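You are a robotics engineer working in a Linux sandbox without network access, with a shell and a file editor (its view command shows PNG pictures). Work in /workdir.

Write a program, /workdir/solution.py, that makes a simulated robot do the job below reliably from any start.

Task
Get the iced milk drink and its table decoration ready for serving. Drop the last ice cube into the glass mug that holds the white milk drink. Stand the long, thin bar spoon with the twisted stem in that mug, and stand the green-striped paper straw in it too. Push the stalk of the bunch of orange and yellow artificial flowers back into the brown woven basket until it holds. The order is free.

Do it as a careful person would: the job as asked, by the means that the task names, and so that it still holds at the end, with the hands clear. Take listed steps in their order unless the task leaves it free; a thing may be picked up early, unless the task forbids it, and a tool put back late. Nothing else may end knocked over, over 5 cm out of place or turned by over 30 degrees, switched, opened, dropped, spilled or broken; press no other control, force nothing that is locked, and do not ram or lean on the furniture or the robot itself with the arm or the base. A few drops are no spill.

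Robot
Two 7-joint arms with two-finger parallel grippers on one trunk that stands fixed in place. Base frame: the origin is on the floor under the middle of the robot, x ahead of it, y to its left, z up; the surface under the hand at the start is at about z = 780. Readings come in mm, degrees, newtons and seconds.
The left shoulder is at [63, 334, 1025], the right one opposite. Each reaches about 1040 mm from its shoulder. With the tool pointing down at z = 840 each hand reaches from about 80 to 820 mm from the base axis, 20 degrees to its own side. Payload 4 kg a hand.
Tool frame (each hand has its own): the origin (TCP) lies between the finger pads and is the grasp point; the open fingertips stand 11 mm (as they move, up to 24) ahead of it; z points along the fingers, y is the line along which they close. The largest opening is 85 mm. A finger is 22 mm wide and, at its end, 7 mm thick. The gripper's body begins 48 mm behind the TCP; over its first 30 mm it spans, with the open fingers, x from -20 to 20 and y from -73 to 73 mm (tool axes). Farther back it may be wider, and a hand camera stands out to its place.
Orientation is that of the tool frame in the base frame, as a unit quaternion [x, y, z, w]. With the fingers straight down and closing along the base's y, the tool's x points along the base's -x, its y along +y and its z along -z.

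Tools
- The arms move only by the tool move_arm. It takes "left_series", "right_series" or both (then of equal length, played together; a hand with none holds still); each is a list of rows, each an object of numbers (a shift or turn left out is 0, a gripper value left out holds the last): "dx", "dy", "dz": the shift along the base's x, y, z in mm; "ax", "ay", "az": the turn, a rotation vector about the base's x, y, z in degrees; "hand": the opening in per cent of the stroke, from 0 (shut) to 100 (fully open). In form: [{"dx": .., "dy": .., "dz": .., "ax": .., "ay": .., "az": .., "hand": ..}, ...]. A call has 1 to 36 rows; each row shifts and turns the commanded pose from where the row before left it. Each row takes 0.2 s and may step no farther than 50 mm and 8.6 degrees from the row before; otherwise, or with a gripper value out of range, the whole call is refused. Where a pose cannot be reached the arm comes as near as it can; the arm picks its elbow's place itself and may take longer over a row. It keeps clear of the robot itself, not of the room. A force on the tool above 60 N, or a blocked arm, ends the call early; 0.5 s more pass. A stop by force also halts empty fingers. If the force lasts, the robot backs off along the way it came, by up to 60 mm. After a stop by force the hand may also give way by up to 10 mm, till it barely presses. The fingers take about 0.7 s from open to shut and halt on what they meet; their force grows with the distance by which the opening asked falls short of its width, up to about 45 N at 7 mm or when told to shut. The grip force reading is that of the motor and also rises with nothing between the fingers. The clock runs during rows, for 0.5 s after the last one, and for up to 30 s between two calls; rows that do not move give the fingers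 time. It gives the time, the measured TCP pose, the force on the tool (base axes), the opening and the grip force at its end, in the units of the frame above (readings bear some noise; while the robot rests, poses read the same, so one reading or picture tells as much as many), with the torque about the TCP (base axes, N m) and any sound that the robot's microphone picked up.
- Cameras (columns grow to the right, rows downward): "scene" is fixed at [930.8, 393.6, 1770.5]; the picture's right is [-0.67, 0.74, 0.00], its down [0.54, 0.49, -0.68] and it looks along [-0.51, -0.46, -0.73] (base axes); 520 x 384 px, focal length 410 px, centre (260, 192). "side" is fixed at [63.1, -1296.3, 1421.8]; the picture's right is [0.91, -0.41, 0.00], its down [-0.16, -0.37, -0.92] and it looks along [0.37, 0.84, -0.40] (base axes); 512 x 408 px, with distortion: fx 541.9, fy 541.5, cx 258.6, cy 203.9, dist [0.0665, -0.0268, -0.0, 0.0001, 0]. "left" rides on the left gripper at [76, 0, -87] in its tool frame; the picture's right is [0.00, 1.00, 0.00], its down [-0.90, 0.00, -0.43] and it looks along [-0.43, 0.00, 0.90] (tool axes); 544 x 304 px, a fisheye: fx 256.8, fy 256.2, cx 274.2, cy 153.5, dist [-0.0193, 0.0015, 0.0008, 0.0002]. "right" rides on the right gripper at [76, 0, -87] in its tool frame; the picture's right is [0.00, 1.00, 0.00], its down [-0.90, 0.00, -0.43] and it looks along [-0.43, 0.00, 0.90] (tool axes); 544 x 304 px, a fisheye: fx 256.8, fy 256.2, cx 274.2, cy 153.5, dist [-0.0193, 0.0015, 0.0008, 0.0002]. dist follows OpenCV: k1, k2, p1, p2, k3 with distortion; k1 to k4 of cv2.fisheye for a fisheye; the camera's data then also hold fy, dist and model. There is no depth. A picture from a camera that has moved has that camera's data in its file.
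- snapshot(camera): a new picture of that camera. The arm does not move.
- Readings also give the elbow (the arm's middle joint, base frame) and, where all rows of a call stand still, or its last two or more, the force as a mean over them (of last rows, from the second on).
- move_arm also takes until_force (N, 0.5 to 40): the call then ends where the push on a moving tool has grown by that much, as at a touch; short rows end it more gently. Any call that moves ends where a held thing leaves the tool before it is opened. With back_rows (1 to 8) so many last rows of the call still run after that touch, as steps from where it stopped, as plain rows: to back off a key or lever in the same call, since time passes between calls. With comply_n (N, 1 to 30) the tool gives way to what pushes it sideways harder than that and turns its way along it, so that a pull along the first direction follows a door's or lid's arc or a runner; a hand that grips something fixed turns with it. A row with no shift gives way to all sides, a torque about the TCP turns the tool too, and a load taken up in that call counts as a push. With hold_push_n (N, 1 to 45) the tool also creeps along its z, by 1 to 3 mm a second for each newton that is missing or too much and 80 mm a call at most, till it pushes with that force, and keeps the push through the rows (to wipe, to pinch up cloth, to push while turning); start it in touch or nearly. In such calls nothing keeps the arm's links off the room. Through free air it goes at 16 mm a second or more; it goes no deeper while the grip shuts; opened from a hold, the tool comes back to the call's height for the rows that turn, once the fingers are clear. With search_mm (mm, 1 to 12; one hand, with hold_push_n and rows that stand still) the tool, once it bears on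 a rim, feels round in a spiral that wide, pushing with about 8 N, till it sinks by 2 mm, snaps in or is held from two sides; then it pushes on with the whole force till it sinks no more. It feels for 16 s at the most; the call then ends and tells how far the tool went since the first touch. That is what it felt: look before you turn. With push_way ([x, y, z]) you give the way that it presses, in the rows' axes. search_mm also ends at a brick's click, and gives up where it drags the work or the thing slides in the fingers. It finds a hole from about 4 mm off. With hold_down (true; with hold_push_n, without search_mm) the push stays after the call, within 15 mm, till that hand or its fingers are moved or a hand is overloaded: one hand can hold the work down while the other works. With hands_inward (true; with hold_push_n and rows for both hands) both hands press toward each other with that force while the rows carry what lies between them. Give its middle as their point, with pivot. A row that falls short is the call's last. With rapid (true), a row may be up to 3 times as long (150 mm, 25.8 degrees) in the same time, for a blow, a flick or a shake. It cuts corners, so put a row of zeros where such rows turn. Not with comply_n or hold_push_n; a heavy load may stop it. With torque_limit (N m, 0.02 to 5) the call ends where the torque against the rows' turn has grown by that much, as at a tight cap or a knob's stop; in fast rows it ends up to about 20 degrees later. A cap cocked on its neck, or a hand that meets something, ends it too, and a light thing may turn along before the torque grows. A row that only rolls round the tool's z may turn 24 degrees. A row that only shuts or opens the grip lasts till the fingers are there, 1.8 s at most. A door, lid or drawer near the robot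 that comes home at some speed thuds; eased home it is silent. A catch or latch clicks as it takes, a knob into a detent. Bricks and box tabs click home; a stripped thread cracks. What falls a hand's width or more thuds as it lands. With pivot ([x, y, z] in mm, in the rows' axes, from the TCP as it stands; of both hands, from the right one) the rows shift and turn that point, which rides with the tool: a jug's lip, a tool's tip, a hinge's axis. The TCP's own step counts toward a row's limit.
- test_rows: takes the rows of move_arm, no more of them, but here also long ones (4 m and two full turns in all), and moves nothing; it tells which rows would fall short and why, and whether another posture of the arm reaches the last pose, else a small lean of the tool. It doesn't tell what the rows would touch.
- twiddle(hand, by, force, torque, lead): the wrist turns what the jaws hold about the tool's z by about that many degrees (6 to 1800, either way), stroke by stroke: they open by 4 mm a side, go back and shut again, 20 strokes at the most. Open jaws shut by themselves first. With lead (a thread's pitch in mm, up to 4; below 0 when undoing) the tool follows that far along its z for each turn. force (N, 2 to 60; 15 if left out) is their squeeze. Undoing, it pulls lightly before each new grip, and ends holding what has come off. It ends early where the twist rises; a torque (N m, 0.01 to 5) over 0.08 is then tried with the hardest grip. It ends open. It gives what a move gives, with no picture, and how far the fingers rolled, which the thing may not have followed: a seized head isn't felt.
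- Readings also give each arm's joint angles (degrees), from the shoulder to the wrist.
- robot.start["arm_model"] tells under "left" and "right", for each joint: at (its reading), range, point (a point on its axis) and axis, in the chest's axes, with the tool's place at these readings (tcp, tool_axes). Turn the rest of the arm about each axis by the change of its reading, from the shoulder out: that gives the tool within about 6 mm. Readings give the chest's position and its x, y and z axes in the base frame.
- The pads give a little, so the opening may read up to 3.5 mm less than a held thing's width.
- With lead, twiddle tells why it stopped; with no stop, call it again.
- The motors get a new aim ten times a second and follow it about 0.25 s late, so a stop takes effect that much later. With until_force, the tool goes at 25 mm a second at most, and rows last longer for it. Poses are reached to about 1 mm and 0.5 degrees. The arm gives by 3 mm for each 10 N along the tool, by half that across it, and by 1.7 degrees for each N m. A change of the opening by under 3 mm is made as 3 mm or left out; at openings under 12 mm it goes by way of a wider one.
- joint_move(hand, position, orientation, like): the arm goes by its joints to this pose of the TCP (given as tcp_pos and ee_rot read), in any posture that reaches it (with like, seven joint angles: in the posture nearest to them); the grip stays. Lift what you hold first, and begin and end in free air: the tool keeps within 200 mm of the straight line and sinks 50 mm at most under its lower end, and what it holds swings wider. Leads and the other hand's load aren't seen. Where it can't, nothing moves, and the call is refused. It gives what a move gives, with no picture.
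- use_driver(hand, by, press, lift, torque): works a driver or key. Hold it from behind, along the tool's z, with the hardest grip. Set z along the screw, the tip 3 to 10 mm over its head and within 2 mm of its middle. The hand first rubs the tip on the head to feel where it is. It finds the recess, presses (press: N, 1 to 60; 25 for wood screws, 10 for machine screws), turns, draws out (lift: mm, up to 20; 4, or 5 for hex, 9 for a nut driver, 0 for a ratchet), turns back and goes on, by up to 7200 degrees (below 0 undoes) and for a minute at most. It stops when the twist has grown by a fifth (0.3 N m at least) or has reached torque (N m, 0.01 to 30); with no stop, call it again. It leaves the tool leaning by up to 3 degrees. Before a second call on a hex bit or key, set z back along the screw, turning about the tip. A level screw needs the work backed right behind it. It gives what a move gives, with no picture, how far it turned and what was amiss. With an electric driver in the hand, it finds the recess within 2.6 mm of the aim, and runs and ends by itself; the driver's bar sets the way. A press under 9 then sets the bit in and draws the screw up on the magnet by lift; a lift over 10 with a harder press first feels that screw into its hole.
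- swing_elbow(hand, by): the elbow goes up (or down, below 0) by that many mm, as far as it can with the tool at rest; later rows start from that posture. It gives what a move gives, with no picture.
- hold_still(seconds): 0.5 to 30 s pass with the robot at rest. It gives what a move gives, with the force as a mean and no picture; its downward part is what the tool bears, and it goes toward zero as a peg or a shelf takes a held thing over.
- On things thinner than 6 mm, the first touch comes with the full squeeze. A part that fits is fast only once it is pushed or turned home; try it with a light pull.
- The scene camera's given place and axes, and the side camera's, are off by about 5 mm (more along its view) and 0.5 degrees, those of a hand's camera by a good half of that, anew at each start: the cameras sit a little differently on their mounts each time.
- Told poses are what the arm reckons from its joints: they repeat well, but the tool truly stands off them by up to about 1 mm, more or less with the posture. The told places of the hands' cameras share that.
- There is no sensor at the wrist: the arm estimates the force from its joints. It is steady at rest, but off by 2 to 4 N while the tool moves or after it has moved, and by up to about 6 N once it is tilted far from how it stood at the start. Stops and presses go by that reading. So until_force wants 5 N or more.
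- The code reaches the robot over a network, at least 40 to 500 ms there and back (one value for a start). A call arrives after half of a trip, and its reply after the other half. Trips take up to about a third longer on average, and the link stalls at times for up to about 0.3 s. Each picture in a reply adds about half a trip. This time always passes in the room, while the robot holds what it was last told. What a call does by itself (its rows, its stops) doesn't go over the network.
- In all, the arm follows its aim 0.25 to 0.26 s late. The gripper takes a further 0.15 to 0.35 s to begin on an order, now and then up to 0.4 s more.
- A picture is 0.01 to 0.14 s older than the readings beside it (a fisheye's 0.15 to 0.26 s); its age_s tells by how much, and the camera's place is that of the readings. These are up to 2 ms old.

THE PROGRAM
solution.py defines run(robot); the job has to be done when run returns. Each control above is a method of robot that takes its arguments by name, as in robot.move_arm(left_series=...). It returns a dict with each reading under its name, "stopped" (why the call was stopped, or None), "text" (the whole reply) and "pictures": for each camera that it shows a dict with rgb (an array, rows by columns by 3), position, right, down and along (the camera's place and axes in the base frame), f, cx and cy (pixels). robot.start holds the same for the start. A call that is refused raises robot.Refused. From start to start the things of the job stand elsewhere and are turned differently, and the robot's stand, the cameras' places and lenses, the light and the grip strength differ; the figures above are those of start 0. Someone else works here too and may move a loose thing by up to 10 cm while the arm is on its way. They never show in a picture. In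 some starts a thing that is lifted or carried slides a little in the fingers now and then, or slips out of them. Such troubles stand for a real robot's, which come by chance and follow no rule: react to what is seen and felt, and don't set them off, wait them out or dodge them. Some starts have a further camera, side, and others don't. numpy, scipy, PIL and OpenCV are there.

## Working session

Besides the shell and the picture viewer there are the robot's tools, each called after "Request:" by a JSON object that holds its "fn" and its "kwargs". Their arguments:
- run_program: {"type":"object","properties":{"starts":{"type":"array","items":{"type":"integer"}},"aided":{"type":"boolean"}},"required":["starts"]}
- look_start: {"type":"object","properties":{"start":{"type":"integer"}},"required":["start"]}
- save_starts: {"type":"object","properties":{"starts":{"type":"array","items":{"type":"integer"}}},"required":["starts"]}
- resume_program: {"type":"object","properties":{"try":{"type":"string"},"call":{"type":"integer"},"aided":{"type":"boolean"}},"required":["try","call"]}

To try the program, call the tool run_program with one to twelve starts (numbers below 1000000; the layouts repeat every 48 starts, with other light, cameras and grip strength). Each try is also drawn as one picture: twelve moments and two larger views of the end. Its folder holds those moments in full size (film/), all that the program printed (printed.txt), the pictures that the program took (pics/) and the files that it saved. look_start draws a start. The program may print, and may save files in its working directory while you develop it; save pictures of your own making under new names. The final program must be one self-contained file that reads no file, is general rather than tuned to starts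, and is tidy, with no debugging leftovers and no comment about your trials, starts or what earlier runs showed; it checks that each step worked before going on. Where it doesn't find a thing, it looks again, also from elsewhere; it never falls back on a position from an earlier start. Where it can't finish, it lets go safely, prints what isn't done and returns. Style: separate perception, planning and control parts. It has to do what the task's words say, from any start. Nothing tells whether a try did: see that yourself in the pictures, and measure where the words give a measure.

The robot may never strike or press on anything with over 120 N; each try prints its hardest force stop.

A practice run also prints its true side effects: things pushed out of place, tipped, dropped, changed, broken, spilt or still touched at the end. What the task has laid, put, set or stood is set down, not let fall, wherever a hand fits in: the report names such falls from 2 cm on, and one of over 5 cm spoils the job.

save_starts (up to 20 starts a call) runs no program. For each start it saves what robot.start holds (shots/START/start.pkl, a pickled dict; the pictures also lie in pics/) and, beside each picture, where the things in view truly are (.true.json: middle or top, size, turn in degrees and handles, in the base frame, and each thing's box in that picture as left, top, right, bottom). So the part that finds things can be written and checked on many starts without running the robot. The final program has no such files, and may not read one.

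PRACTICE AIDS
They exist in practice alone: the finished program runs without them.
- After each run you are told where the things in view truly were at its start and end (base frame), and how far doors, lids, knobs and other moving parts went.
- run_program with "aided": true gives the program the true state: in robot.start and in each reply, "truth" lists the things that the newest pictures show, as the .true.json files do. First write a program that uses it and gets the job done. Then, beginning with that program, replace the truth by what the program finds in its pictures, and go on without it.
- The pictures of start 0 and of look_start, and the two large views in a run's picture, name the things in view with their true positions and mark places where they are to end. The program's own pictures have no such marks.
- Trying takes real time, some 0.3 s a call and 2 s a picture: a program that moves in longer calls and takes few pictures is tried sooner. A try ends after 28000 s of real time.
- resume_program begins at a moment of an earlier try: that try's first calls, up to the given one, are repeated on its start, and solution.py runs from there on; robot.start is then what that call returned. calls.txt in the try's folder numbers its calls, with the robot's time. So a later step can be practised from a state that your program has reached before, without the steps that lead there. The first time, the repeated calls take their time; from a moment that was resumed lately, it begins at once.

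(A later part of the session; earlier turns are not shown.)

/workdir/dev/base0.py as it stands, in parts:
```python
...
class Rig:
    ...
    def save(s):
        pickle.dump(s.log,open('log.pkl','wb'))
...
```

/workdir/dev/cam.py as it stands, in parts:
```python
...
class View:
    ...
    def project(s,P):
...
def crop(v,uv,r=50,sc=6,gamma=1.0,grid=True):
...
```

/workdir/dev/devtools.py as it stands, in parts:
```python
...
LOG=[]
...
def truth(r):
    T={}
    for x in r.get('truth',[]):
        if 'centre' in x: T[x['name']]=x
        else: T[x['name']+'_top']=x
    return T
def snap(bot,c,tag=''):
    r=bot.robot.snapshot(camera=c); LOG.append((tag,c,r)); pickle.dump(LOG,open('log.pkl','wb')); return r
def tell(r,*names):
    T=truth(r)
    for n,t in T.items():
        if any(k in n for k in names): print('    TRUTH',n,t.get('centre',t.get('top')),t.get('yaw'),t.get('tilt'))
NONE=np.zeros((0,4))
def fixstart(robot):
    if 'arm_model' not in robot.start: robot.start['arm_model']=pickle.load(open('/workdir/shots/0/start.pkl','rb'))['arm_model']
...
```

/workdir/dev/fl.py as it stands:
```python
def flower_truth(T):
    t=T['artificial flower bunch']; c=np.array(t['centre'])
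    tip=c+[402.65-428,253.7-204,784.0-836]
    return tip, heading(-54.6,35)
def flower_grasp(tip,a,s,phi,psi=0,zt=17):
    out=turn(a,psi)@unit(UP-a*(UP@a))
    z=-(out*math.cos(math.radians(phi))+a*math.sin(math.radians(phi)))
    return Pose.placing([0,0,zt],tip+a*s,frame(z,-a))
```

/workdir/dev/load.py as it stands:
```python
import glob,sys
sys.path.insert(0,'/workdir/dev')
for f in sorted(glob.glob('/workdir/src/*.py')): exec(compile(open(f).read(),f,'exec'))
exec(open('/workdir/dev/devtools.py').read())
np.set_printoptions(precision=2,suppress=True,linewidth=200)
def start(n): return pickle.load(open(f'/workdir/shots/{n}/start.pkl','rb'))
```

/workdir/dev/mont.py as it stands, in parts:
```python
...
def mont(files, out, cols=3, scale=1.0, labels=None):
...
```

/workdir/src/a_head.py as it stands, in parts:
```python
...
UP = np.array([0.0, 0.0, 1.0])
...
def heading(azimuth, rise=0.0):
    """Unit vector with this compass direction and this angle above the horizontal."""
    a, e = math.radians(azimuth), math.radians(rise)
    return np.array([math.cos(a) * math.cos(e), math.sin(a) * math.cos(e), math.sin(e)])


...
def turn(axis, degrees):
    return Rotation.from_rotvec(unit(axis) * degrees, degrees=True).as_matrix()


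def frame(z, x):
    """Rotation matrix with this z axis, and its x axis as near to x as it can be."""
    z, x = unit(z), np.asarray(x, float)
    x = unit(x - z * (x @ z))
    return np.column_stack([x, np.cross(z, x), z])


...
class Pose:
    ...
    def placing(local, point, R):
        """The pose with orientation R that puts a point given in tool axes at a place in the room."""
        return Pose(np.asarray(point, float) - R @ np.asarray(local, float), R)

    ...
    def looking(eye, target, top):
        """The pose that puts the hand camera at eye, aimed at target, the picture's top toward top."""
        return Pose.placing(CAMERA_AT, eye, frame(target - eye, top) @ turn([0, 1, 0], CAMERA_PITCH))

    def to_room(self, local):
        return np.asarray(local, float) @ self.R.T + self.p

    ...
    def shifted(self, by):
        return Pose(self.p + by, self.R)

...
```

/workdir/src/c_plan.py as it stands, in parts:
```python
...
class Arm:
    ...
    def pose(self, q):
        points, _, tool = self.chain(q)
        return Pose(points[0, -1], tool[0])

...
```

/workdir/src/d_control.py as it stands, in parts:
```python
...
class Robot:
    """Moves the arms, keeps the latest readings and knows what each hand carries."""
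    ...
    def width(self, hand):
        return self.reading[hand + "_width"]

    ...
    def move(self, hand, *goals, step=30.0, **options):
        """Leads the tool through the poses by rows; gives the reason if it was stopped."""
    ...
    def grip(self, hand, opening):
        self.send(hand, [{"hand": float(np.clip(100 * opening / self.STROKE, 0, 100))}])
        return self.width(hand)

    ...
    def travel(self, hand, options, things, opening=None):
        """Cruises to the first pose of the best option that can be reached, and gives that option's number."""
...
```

View /workdir/tmp/m.png

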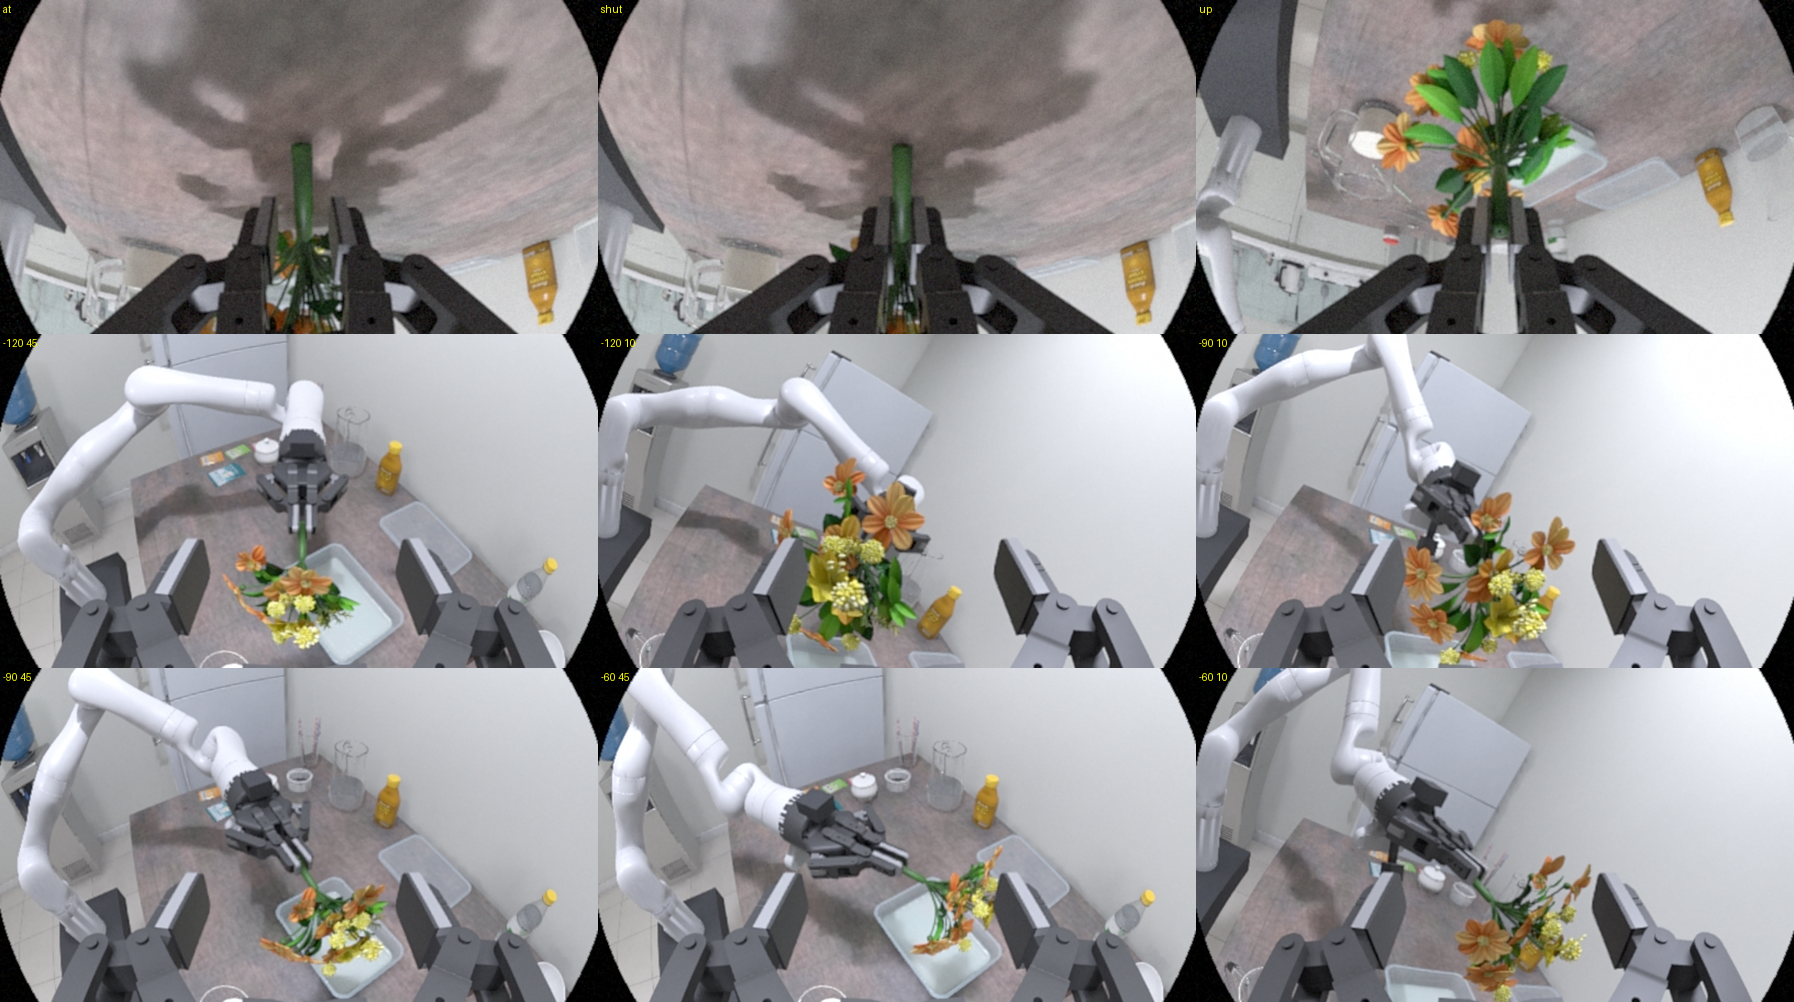

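```bash
cd /workdir; cat > dev/e6.py <<'E'
def run(robot):
    global trace
    fixstart(robot); bot=Robot(robot); T=truth(robot.start)
    tr=trace; trace=lambda *a:None
    tip,a=flower_truth(T)
    x=round(robot.start['left_tcp_pos'][0])
    s,zt={458:(38,17),436:(38,17),450:(38,5),444:(28,10),369:(46,10)}[x]
    G=flower_grasp(tip,a,s,0,0,zt)
    back=G.shifted(-G.R[:,2]*60-a*15)
    hov=back.shifted([-20,30,130])
    bot.grip('left',25)
    bot.travel('left',[(0,[hov,back,G,G.shifted(UP*200)])],NONE)
    bot.move('left',back)
    bot.move('left',G.shifted(-a*15),G,step=10)
    o=f's {s} zt {zt}: '
    def rec():
        t=truth(snap(bot,'left'))['artificial flower bunch']
        return f"[{t['centre'][2]:.0f} {t['yaw']:.0f} {t['tilt']} w{bot.width('left')}] "
    o+=rec()
    bot.grip('left',0); o+=rec()
    for h in (10,20,40,80,160):
        bot.move('left',G.shifted(UP*h),step=10); o+=rec()
    robot.hold_still(seconds=5); o+=rec()
    print(o)
E
cat src/a_head.py src/c_plan.py src/d_control.py dev/devtools.py dev/fl.py dev/e6.py > solution.py
```

```text
(no output)
```

Request:
{"fn": "run_program", "kwargs": {"starts": [0,1,2,3,4], "aided": true}}

```text
start 0: the program ran to its end; ended at 34 s after 22 calls; force stops 0; side effects: flower bunch is still touched; picture: runs/012_start0/film.png
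truly, at the start (base frame, mm): ice cube middle [772.0, -374.0, 796.0], turned 143.0 degrees; glass mug middle [364.0, -48.0, 846.0], turned 153.0 degrees; bar spoon middle [327.0, -378.0, 784.0], turned 113.0 degrees; glass mug top [385.0, -59.0, 791.0], turned 153.0 degrees; paper straw middle [485.0, -302.0, 783.0], turned -46.0 degrees; woven flower basket middle [783.0, -237.0, 826.0], turned 39.0 degrees; artificial flower bunch middle [428.0, 204.0, 836.0], turned -138.0 degrees; clear plastic tub middle [650.0, 0.0, 812.0], turned -88.0 degrees; coconut jelly middle [649.0, 0.0, 790.0]
truly, at the end (base frame, mm): ice cube middle [772.0, -374.0, 796.0], turned 143.0 degrees; glass mug middle [364.0, -48.0, 846.0], turned 153.0 degrees; bar spoon middle [327.0, -378.0, 784.0], turned 113.0 degrees; glass mug top [385.0, -59.0, 791.0], turned 153.0 degrees; paper straw middle [485.0, -302.0, 783.0], turned -46.0 degrees; woven flower basket middle [783.0, -237.0, 826.0], turned 39.0 degrees; artificial flower bunch middle [425.0, 204.0, 996.0], turned -138.0 degrees; clear plastic tub middle [650.0, 0.0, 812.0], turned -88.0 degrees; coconut jelly middle [649.0, 0.0, 790.0]; milk powder sachet middle [590.0, 570.0, 786.0], turned -82.0 degrees
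s 38 zt 17: [836 -138 55 w24.9] [836 -138 55 w8.7] [845 -138 55 w8.7] [856 -138 55 w8.7] [876 -138 55 w8.7] [915 -138 55 w8.7] [996 -138 55 w8.7] [996 -138 55 w8.7]

start 1: the program ran to its end; ended at 35 s after 22 calls; force stops 0; side effects: flower bunch is still touched; picture: runs/012_start1/film.png
truly, at the start (base frame, mm): ice cube middle [822.0, -324.0, 796.0], turned 143.0 degrees; glass mug middle [404.0, 84.0, 846.0], turned -79.0 degrees; bar spoon middle [357.0, -211.0, 784.0], turned 102.0 degrees; glass mug top [399.0, 107.0, 791.0], turned -79.0 degrees; paper straw middle [450.0, -405.0, 783.0], turned -70.0 degrees; woven flower basket middle [570.0, -158.0, 826.0], turned 78.0 degrees; artificial flower bunch middle [478.0, 254.0, 836.0], turned -138.0 degrees; clear plastic tub middle [700.0, 50.0, 812.0], turned -88.0 degrees; coconut jelly middle [699.0, 50.0, 790.0]
truly, at the end (base frame, mm): ice cube middle [822.0, -324.0, 796.0], turned 143.0 degrees; glass mug middle [404.0, 84.0, 846.0], turned -79.0 degrees; bar spoon middle [357.0, -211.0, 784.0], turned 102.0 degrees; glass mug top [399.0, 107.0, 791.0], turned -79.0 degrees; paper straw middle [450.0, -405.0, 783.0], turned -70.0 degrees; woven flower basket middle [570.0, -158.0, 826.0], turned 78.0 degrees; artificial flower bunch middle [476.0, 253.0, 996.0], turned -139.0 degrees; clear plastic tub middle [700.0, 50.0, 812.0], turned -88.0 degrees; coconut jelly middle [699.0, 50.0, 790.0]; milk powder sachet middle [640.0, 620.0, 786.0], turned -82.0 degrees
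s 38 zt 17: [836 -138 55 w24.8] [836 -139 55 w8.8] [846 -139 55 w8.8] [856 -139 55 w8.8] [876 -139 55 w8.8] [917 -139 55 w8.8] [996 -139 55 w8.8] [996 -139 55 w8.8]

start 2: the program ran to its end; ended at 34 s after 22 calls; force stops 0; side effects: flower bunch is still touched; picture: runs/012_start2/film.png
truly, at the start (base frame, mm): ice cube middle [872.0, -324.0, 796.0], turned 143.0 degrees; glass mug middle [551.0, 9.0, 846.0], turned -7.0 degrees; bar spoon middle [387.0, -325.0, 784.0], turned -105.0 degrees; glass mug top [528.0, 12.0, 791.0], turned -7.0 degrees; paper straw middle [537.0, -252.0, 783.0], turned 94.0 degrees; woven flower basket middle [944.0, -150.0, 826.0], turned 164.0 degrees; artificial flower bunch middle [528.0, 254.0, 836.0], turned -138.0 degrees; clear plastic tub middle [750.0, 50.0, 812.0], turned -88.0 degrees; coconut jelly middle [749.0, 50.0, 790.0]
truly, at the end (base frame, mm): ice cube middle [872.0, -324.0, 796.0], turned 143.0 degrees; glass mug middle [551.0, 9.0, 846.0], turned -7.0 degrees; bar spoon middle [387.0, -325.0, 784.0], turned -105.0 degrees; glass mug top [528.0, 12.0, 791.0], turned -7.0 degrees; paper straw middle [537.0, -252.0, 783.0], turned 94.0 degrees; woven flower basket middle [944.0, -150.0, 826.0], turned 164.0 degrees; artificial flower bunch middle [527.0, 249.0, 991.0], turned -138.0 degrees; clear plastic tub middle [750.0, 50.0, 812.0], turned -88.0 degrees; coconut jelly middle [749.0, 50.0, 790.0]; milk powder sachet middle [690.0, 620.0, 786.0], turned -82.0 degrees
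s 38 zt 5: [838 -137 57 w24.9] [838 -140 57 w8.4] [842 -138 60 w8.4] [852 -138 60 w8.4] [872 -138 60 w8.4] [912 -138 60 w8.4] [992 -138 60 w8.4] [991 -138 60 w8.4]

start 3: the program ran to its end; ended at 33 s after 22 calls; force stops 0; side effects: flower bunch is still touched; picture: runs/012_start3/film.png
truly, at the start (base frame, mm): ice cube middle [772.0, -274.0, 796.0], turned 143.0 degrees; glass mug middle [311.0, 38.0, 846.0], turned 91.0 degrees; bar spoon middle [352.0, -412.0, 784.0], turned -41.0 degrees; glass mug top [311.0, 14.0, 791.0], turned 91.0 degrees; paper straw middle [465.0, -115.0, 783.0], turned -169.0 degrees; woven flower basket middle [774.0, -133.0, 826.0], turned 142.0 degrees; artificial flower bunch middle [428.0, 304.0, 836.0], turned -138.0 degrees; clear plastic tub middle [650.0, 100.0, 812.0], turned -88.0 degrees; coconut jelly middle [649.0, 100.0, 790.0]
truly, at the end (base frame, mm): ice cube middle [772.0, -274.0, 796.0], turned 143.0 degrees; glass mug middle [311.0, 38.0, 846.0], turned 91.0 degrees; bar spoon middle [352.0, -412.0, 784.0], turned -41.0 degrees; glass mug top [311.0, 14.0, 791.0], turned 91.0 degrees; paper straw middle [465.0, -115.0, 783.0], turned -169.0 degrees; woven flower basket middle [774.0, -133.0, 826.0], turned 142.0 degrees; artificial flower bunch middle [426.0, 303.0, 996.0], turned -138.0 degrees; clear plastic tub middle [650.0, 100.0, 812.0], turned -88.0 degrees; coconut jelly middle [649.0, 100.0, 790.0]; milk powder sachet middle [590.0, 670.0, 786.0], turned -82.0 degrees
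s 28 zt 10: [836 -138 55 w24.7] [836 -138 55 w8.4] [846 -138 55 w8.4] [856 -138 55 w8.4] [876 -138 55 w8.4] [916 -138 55 w8.4] [996 -138 55 w8.4] [996 -138 55 w8.4]

start 4: the program ran to its end; ended at 38 s after 22 calls; force stops 0; side effects: flower bunch is still touched; picture: runs/012_start4/film.png
truly, at the start (base frame, mm): ice cube middle [822.0, -274.0, 796.0], turned 143.0 degrees; glass mug middle [375.0, 53.0, 846.0], turned -80.0 degrees; bar spoon middle [443.0, -215.0, 784.0], turned 0.0 degrees; glass mug top [371.0, 76.0, 791.0], turned -80.0 degrees; paper straw middle [449.0, -339.0, 783.0], turned -110.0 degrees; woven flower basket middle [867.0, -129.0, 826.0], turned -173.0 degrees; artificial flower bunch middle [478.0, 304.0, 836.0], turned -138.0 degrees
truly, at the end (base frame, mm): ice cube middle [822.0, -274.0, 796.0], turned 143.0 degrees; glass mug middle [375.0, 53.0, 846.0], turned -80.0 degrees; bar spoon middle [443.0, -215.0, 784.0], turned 0.0 degrees; glass mug top [371.0, 76.0, 791.0], turned -80.0 degrees; paper straw middle [449.0, -339.0, 783.0], turned -110.0 degrees; woven flower basket middle [867.0, -129.0, 826.0], turned -173.0 degrees; artificial flower bunch middle [479.0, 299.0, 1000.0], turned -140.0 degrees; clear plastic tub middle [700.0, 100.0, 812.0], turned -88.0 degrees; coconut jelly middle [699.0, 100.0, 790.0]; milk powder sachet middle [640.0, 670.0, 786.0], turned -82.0 degrees
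s 46 zt 10: [840 -136 59 w24.8] [840 -140 59 w8.8] [850 -140 59 w8.8] [860 -140 59 w8.4] [880 -140 59 w8.4] [920 -140 59 w8.4] [1000 -140 59 w8.4] [1000 -140 59 w8.4]
```

```bash
cd /workdir; cat > dev/e5.py <<'E'
def run(robot):
    global trace
    fixstart(robot); bot=Robot(robot); T=truth(robot.start)
    tr=trace; trace=lambda *a:None
    tip,a=flower_truth(T)
    G=flower_grasp(tip,a,28,0,0,12)
    back=G.shifted(-G.R[:,2]*60-a*5)
    hov=back.shifted([-20,30,130])
    bot.grip('left',25)
    bot.travel('left',[(0,[hov,back,G,G.shifted(UP*200)])],NONE)
    bot.move('left',back)
    bot.move('left',G.shifted(-a*5),G,step=10)
    bot.grip('left',0)
    bot.move('left',G.shifted(UP*200),step=10); tell(snap(bot,'left','up'),'bunch')
    bot.load['left']=np.array([[-75,0,12,85.]])
    c=np.array([560,0,1020.])
    for az,views in ((-120,[(-120,20),(-150,60),(-60,20)]),(-60,[(-120,20),(-150,60),(-160,15),(-120,-5)]),(0,[(-130,20),(-150,85),(-90,45),(-120,0)])):
        try: bot.travel('left',[(0,[Pose.placing([0,0,12],c,frame(heading(az),-UP))])],NONE)
        except Trouble: print('no',az); continue
        lp=bot.pose('left')
        for k,(vaz,el) in enumerate(views):
            t=c+[0,0,70]
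            try: bot.travel('right',[(abs(r)/3,[Pose.looking(t+heading(vaz,el)*290,t-heading(vaz,el+90)*30,turn(heading(vaz,el),r)@heading(vaz,el+90))]) for r in (-90,-60,-30,0,30,60,90)],NONE)
            except Trouble: print('no view',az,vaz,el); continue
            r=snap(bot,'right',f'{az} {vaz} {el}'); r['lp']=(lp.p,lp.R); tell(r,'bunch')
    pickle.dump(LOG,open('log.pkl','wb'))
E
cat src/a_head.py src/c_plan.py src/d_control.py dev/devtools.py dev/fl.py dev/e5.py > solution.py
```

```text
(no output)
```

Request:
{"fn": "run_program", "kwargs": {"starts": [0], "aided": true}}

```text
start 0: the program ran to its end; ended at 25 s after 10 calls; force stops 0; side effects: flower bunch is still touched; picture: runs/013_start0/film.png
truly, at the start (base frame, mm): ice cube middle [772.0, -374.0, 796.0], turned 143.0 degrees; glass mug middle [364.0, -48.0, 846.0], turned 153.0 degrees; bar spoon middle [327.0, -378.0, 784.0], turned 113.0 degrees; glass mug top [385.0, -59.0, 791.0], turned 153.0 degrees; paper straw middle [485.0, -302.0, 783.0], turned -46.0 degrees; woven flower basket middle [783.0, -237.0, 826.0], turned 39.0 degrees; artificial flower bunch middle [428.0, 204.0, 836.0], turned -138.0 degrees; clear plastic tub middle [650.0, 0.0, 812.0], turned -88.0 degrees; coconut jelly middle [649.0, 0.0, 790.0]
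truly, at the end (base frame, mm): ice cube middle [772.0, -374.0, 796.0], turned 143.0 degrees; glass mug middle [364.0, -48.0, 846.0], turned 153.0 degrees; bar spoon middle [327.0, -378.0, 784.0], turned 113.0 degrees; glass mug top [385.0, -59.0, 791.0], turned 153.0 degrees; paper straw middle [485.0, -302.0, 783.0], turned -46.0 degrees; woven flower basket middle [783.0, -237.0, 826.0], turned 39.0 degrees; artificial flower bunch middle [426.0, 203.0, 1037.0], turned -138.0 degrees; clear plastic tub middle [650.0, 0.0, 812.0], turned -88.0 degrees; coconut jelly middle [649.0, 0.0, 790.0]; milk powder sachet middle [590.0, 570.0, 786.0], turned -82.0 degrees
    TRUTH artificial flower bunch [426.0, 203.0, 1037.0] -138.0 55
no -120
no -60
no 0
```

```bash
cd /workdir; python3 - <<'E'
exec(open('dev/load.py').read())
from cam import *; from mont import mont
L=pickle.load(open(glob.glob('runs/013*/log.pkl')[0],'rb'))
ims=[];lab=[]
for t,c,r in L[1:]:
    v=View(r['pictures'][c]); u=v.project([560,0,1080]); ims.append(crop(v,u,100,2,.7)); lab.append(t)
mont(ims,'tmp/m.png',4,1,lab)
E
```

```text
Traceback (most recent call last):
  File "<stdin>", line 7, in <module>
  File "/workdir/dev/mont.py", line 6, in mont
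    w=max(i.width for i in ims); h=max(i.height for i in ims)
ValueError: max() iterable argument is empty
```

View /workdir/tmp/m.png

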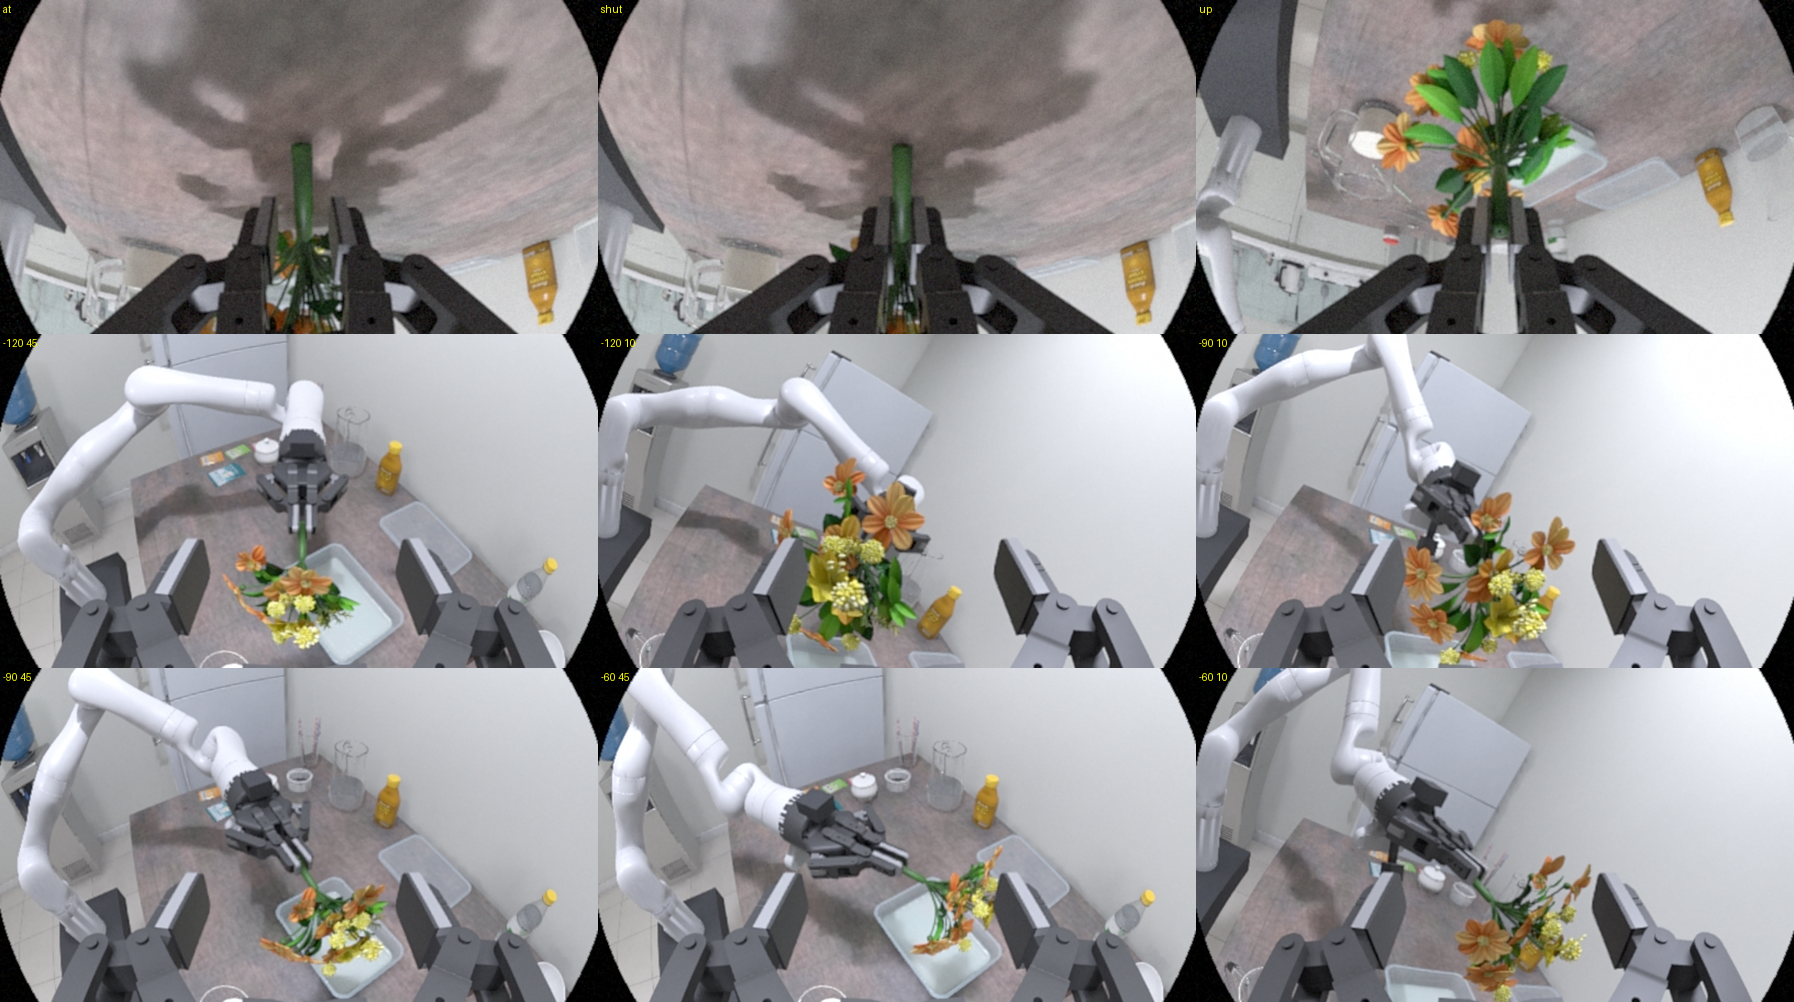

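```bash
cd /workdir; rm tmp/m.png; sed -i 's/560,0,1020/560,0,1060/' dev/e5.py; cat src/a_head.py src/c_plan.py src/d_control.py dev/devtools.py dev/fl.py dev/e5.py > solution.py
```

```text
(no output)
```

Request:
{"fn": "run_program", "kwargs": {"starts": [0], "aided": true}}

```text
start 0: the program ran to its end; ended at 155 s after 69 calls; force stops 0; side effects: flower bunch is still touched; picture: runs/014_start0/film.png
truly, at the start (base frame, mm): ice cube middle [772.0, -374.0, 796.0], turned 143.0 degrees; glass mug middle [364.0, -48.0, 846.0], turned 153.0 degrees; bar spoon middle [327.0, -378.0, 784.0], turned 113.0 degrees; glass mug top [385.0, -59.0, 791.0], turned 153.0 degrees; paper straw middle [485.0, -302.0, 783.0], turned -46.0 degrees; woven flower basket middle [783.0, -237.0, 826.0], turned 39.0 degrees; artificial flower bunch middle [428.0, 204.0, 836.0], turned -138.0 degrees; clear plastic tub middle [650.0, 0.0, 812.0], turned -88.0 degrees; coconut jelly middle [649.0, 0.0, 790.0]
truly, at the end (base frame, mm): ice cube middle [772.0, -374.0, 796.0], turned 143.0 degrees; glass mug middle [364.0, -48.0, 846.0], turned 153.0 degrees; bar spoon middle [327.0, -378.0, 784.0], turned 113.0 degrees; glass mug top [385.0, -59.0, 791.0], turned 153.0 degrees; paper straw middle [485.0, -302.0, 783.0], turned -46.0 degrees; woven flower basket middle [783.0, -237.0, 826.0], turned 39.0 degrees; artificial flower bunch middle [548.0, -11.0, 1104.0], turned -76.0 degrees; clear plastic tub middle [650.0, 0.0, 812.0], turned -88.0 degrees; coconut jelly middle [649.0, 0.0, 790.0]; spoon middle [620.0, -420.0, 789.0], turned -4.0 degrees
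truly, parts that move: dial turns from 0 (shut) to 355 (open) degrees: 0 at the start, 0 to 0 on the way, 0 at the end; kitchen scale tare button slides from 0 (shut) to 2 (open) mm: -0 at the start, -0 to -0 on the way, -0 at the end
    TRUTH artificial flower bunch [425.0, 204.0, 1037.0] -138.0 55
    TRUTH artificial flower bunch [557.0, 15.0, 1106.0] 161.0 0
    TRUTH artificial flower bunch [557.0, 15.0, 1106.0] 161.0 0
    TRUTH artificial flower bunch [557.0, 15.0, 1106.0] 161.0 0
    TRUTH artificial flower bunch [545.0, 5.0, 1104.0] -136.0 2
    TRUTH artificial flower bunch [545.0, 5.0, 1104.0] -136.0 2
    TRUTH artificial flower bunch [545.0, 5.0, 1104.0] -136.0 2
    TRUTH artificial flower bunch [545.0, 5.0, 1104.0] -136.0 2
    TRUTH artificial flower bunch [548.0, -11.0, 1104.0] -76.0 2
    TRUTH artificial flower bunch [548.0, -11.0, 1104.0] -76.0 2
    TRUTH artificial flower bunch [548.0, -11.0, 1104.0] -76.0 2
    TRUTH artificial flower bunch [548.0, -11.0, 1104.0] -76.0 2
```

```bash
cd /workdir; python3 - <<'E'
exec(open('dev/load.py').read())
from cam import *; from mont import mont
L=pickle.load(open(glob.glob('runs/014*/log.pkl')[0],'rb'))
ims=[];lab=[]
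for t,c,r in L[1:]:
    v=View(r['pictures'][c]); u=v.project([560,0,1120]); ims.append(crop(v,u,100,2,.7)); lab.append(t)
mont(ims,'tmp/m.png',4,1,lab)
E
```

```text
(no output)
```

View /workdir/tmp/m.png

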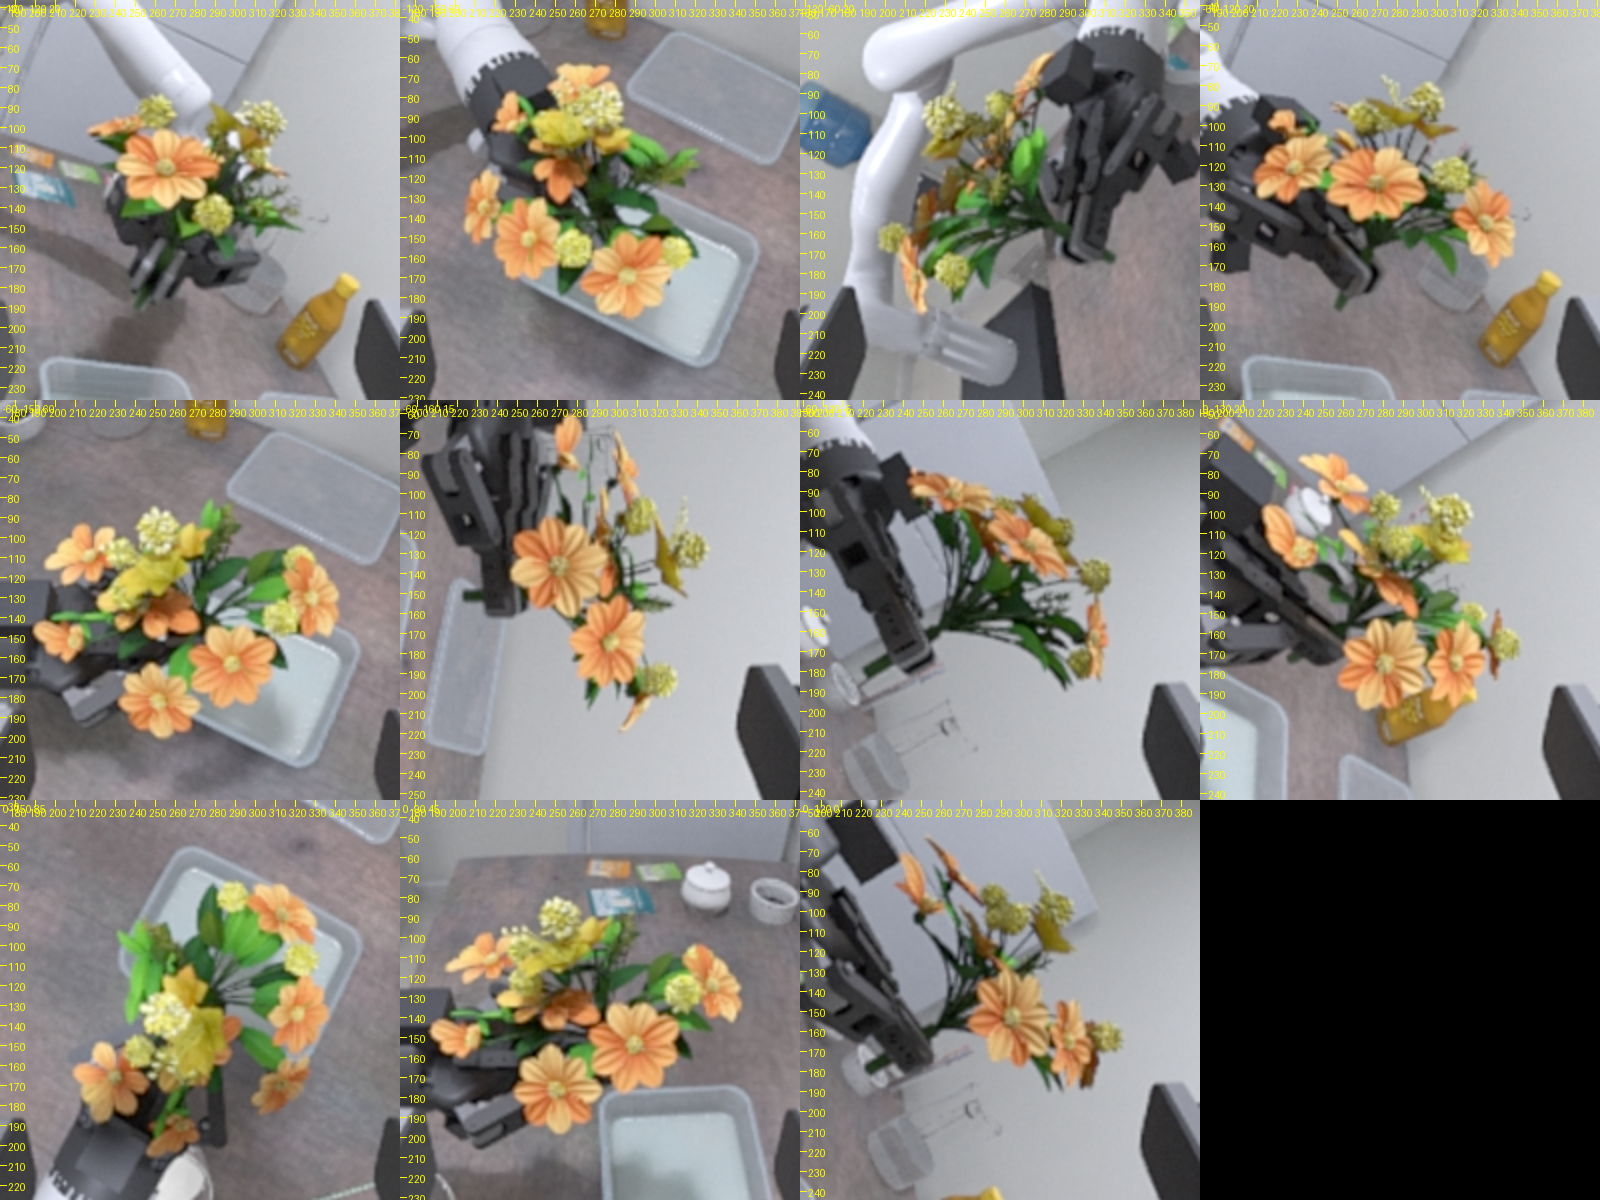

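```bash
cd /workdir; rm -f tmp/m.png; cat > dev/hull.py <<'E'
exec(open('dev/load.py').read())
from cam import *; from mont import mont
L=pickle.load(open(glob.glob('runs/014*/log.pkl')[0],'rb'))
# flower frame: u = out at psi=0 (-z tool), s = -x tool ; v = s x u
g=np.mgrid[-110:111:2.5,-110:111:2.5,40:160:2.5].reshape(3,-1).T
tool=np.column_stack([28-g[:,2], -g[:,1], 12-g[:,0]])
votes=np.zeros(len(g)); seen=np.zeros(len(g)); col=np.zeros((len(g),3))
for t,c,r in L[1:]:
    v=View(r['pictures'][c]); P=Pose(*r['lp'])
    im=cv2.GaussianBlur(v.rgb.astype(np.float32),(0,0),.7)+8
    m=((np.maximum(im[...,0],im[...,1])-im[...,2])/im.max(2)>.22)|((im[...,1]-im[...,0])/im.max(2)>.1)
    m=cv2.dilate(m.astype(np.uint8),np.ones((3,3)))
    dark=im.max(2)<60
    u=np.round(v.project(P.to_room(tool))).astype(int); ok=(u[:,0]>=0)&(u[:,0]<544)&(u[:,1]>=0)&(u[:,1]<304)
    u=np.clip(u,0,[543,303]); mm=m[u[:,1],u[:,0]]>0; dk=dark[u[:,1],u[:,0]]
    votes+=ok&mm; seen+=ok&(mm|~dk); col+=im[u[:,1],u[:,0]]*mm[:,None]
keep=(seen-votes<=1)&(votes>=8)
H=g[keep]; C=col[keep]/votes[keep,None]
np.save('tmp/hull.npy',H); print(len(H),H.min(0),H.max(0))
ims=[];lab=[]
for a,b in ((40,70),(70,90),(90,105),(105,120),(120,135),(135,160)):
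    im=np.full((440,440,3),255,np.uint8)
    for R in (25,50,75,100): cv2.circle(im,(220,220),R*2,(190,190,190),1)
    k=(H[:,2]>=a)&(H[:,2]<b)
    for p,cc in zip(H[k],C[k]): cv2.circle(im,(int(220+2*p[0]),int(220-2*p[1])),3,tuple(float(x) for x in cc),-1)
    cv2.putText(im,f's {a}-{b}  u right, v up',(5,430),0,.5,(0,0,0)); ims.append(im)
mont(ims,'tmp/m.png',3)
E
python3 dev/hull.py
```

```text
30964 [-72.5 -65.   40. ] [105.  80. 150.]
```

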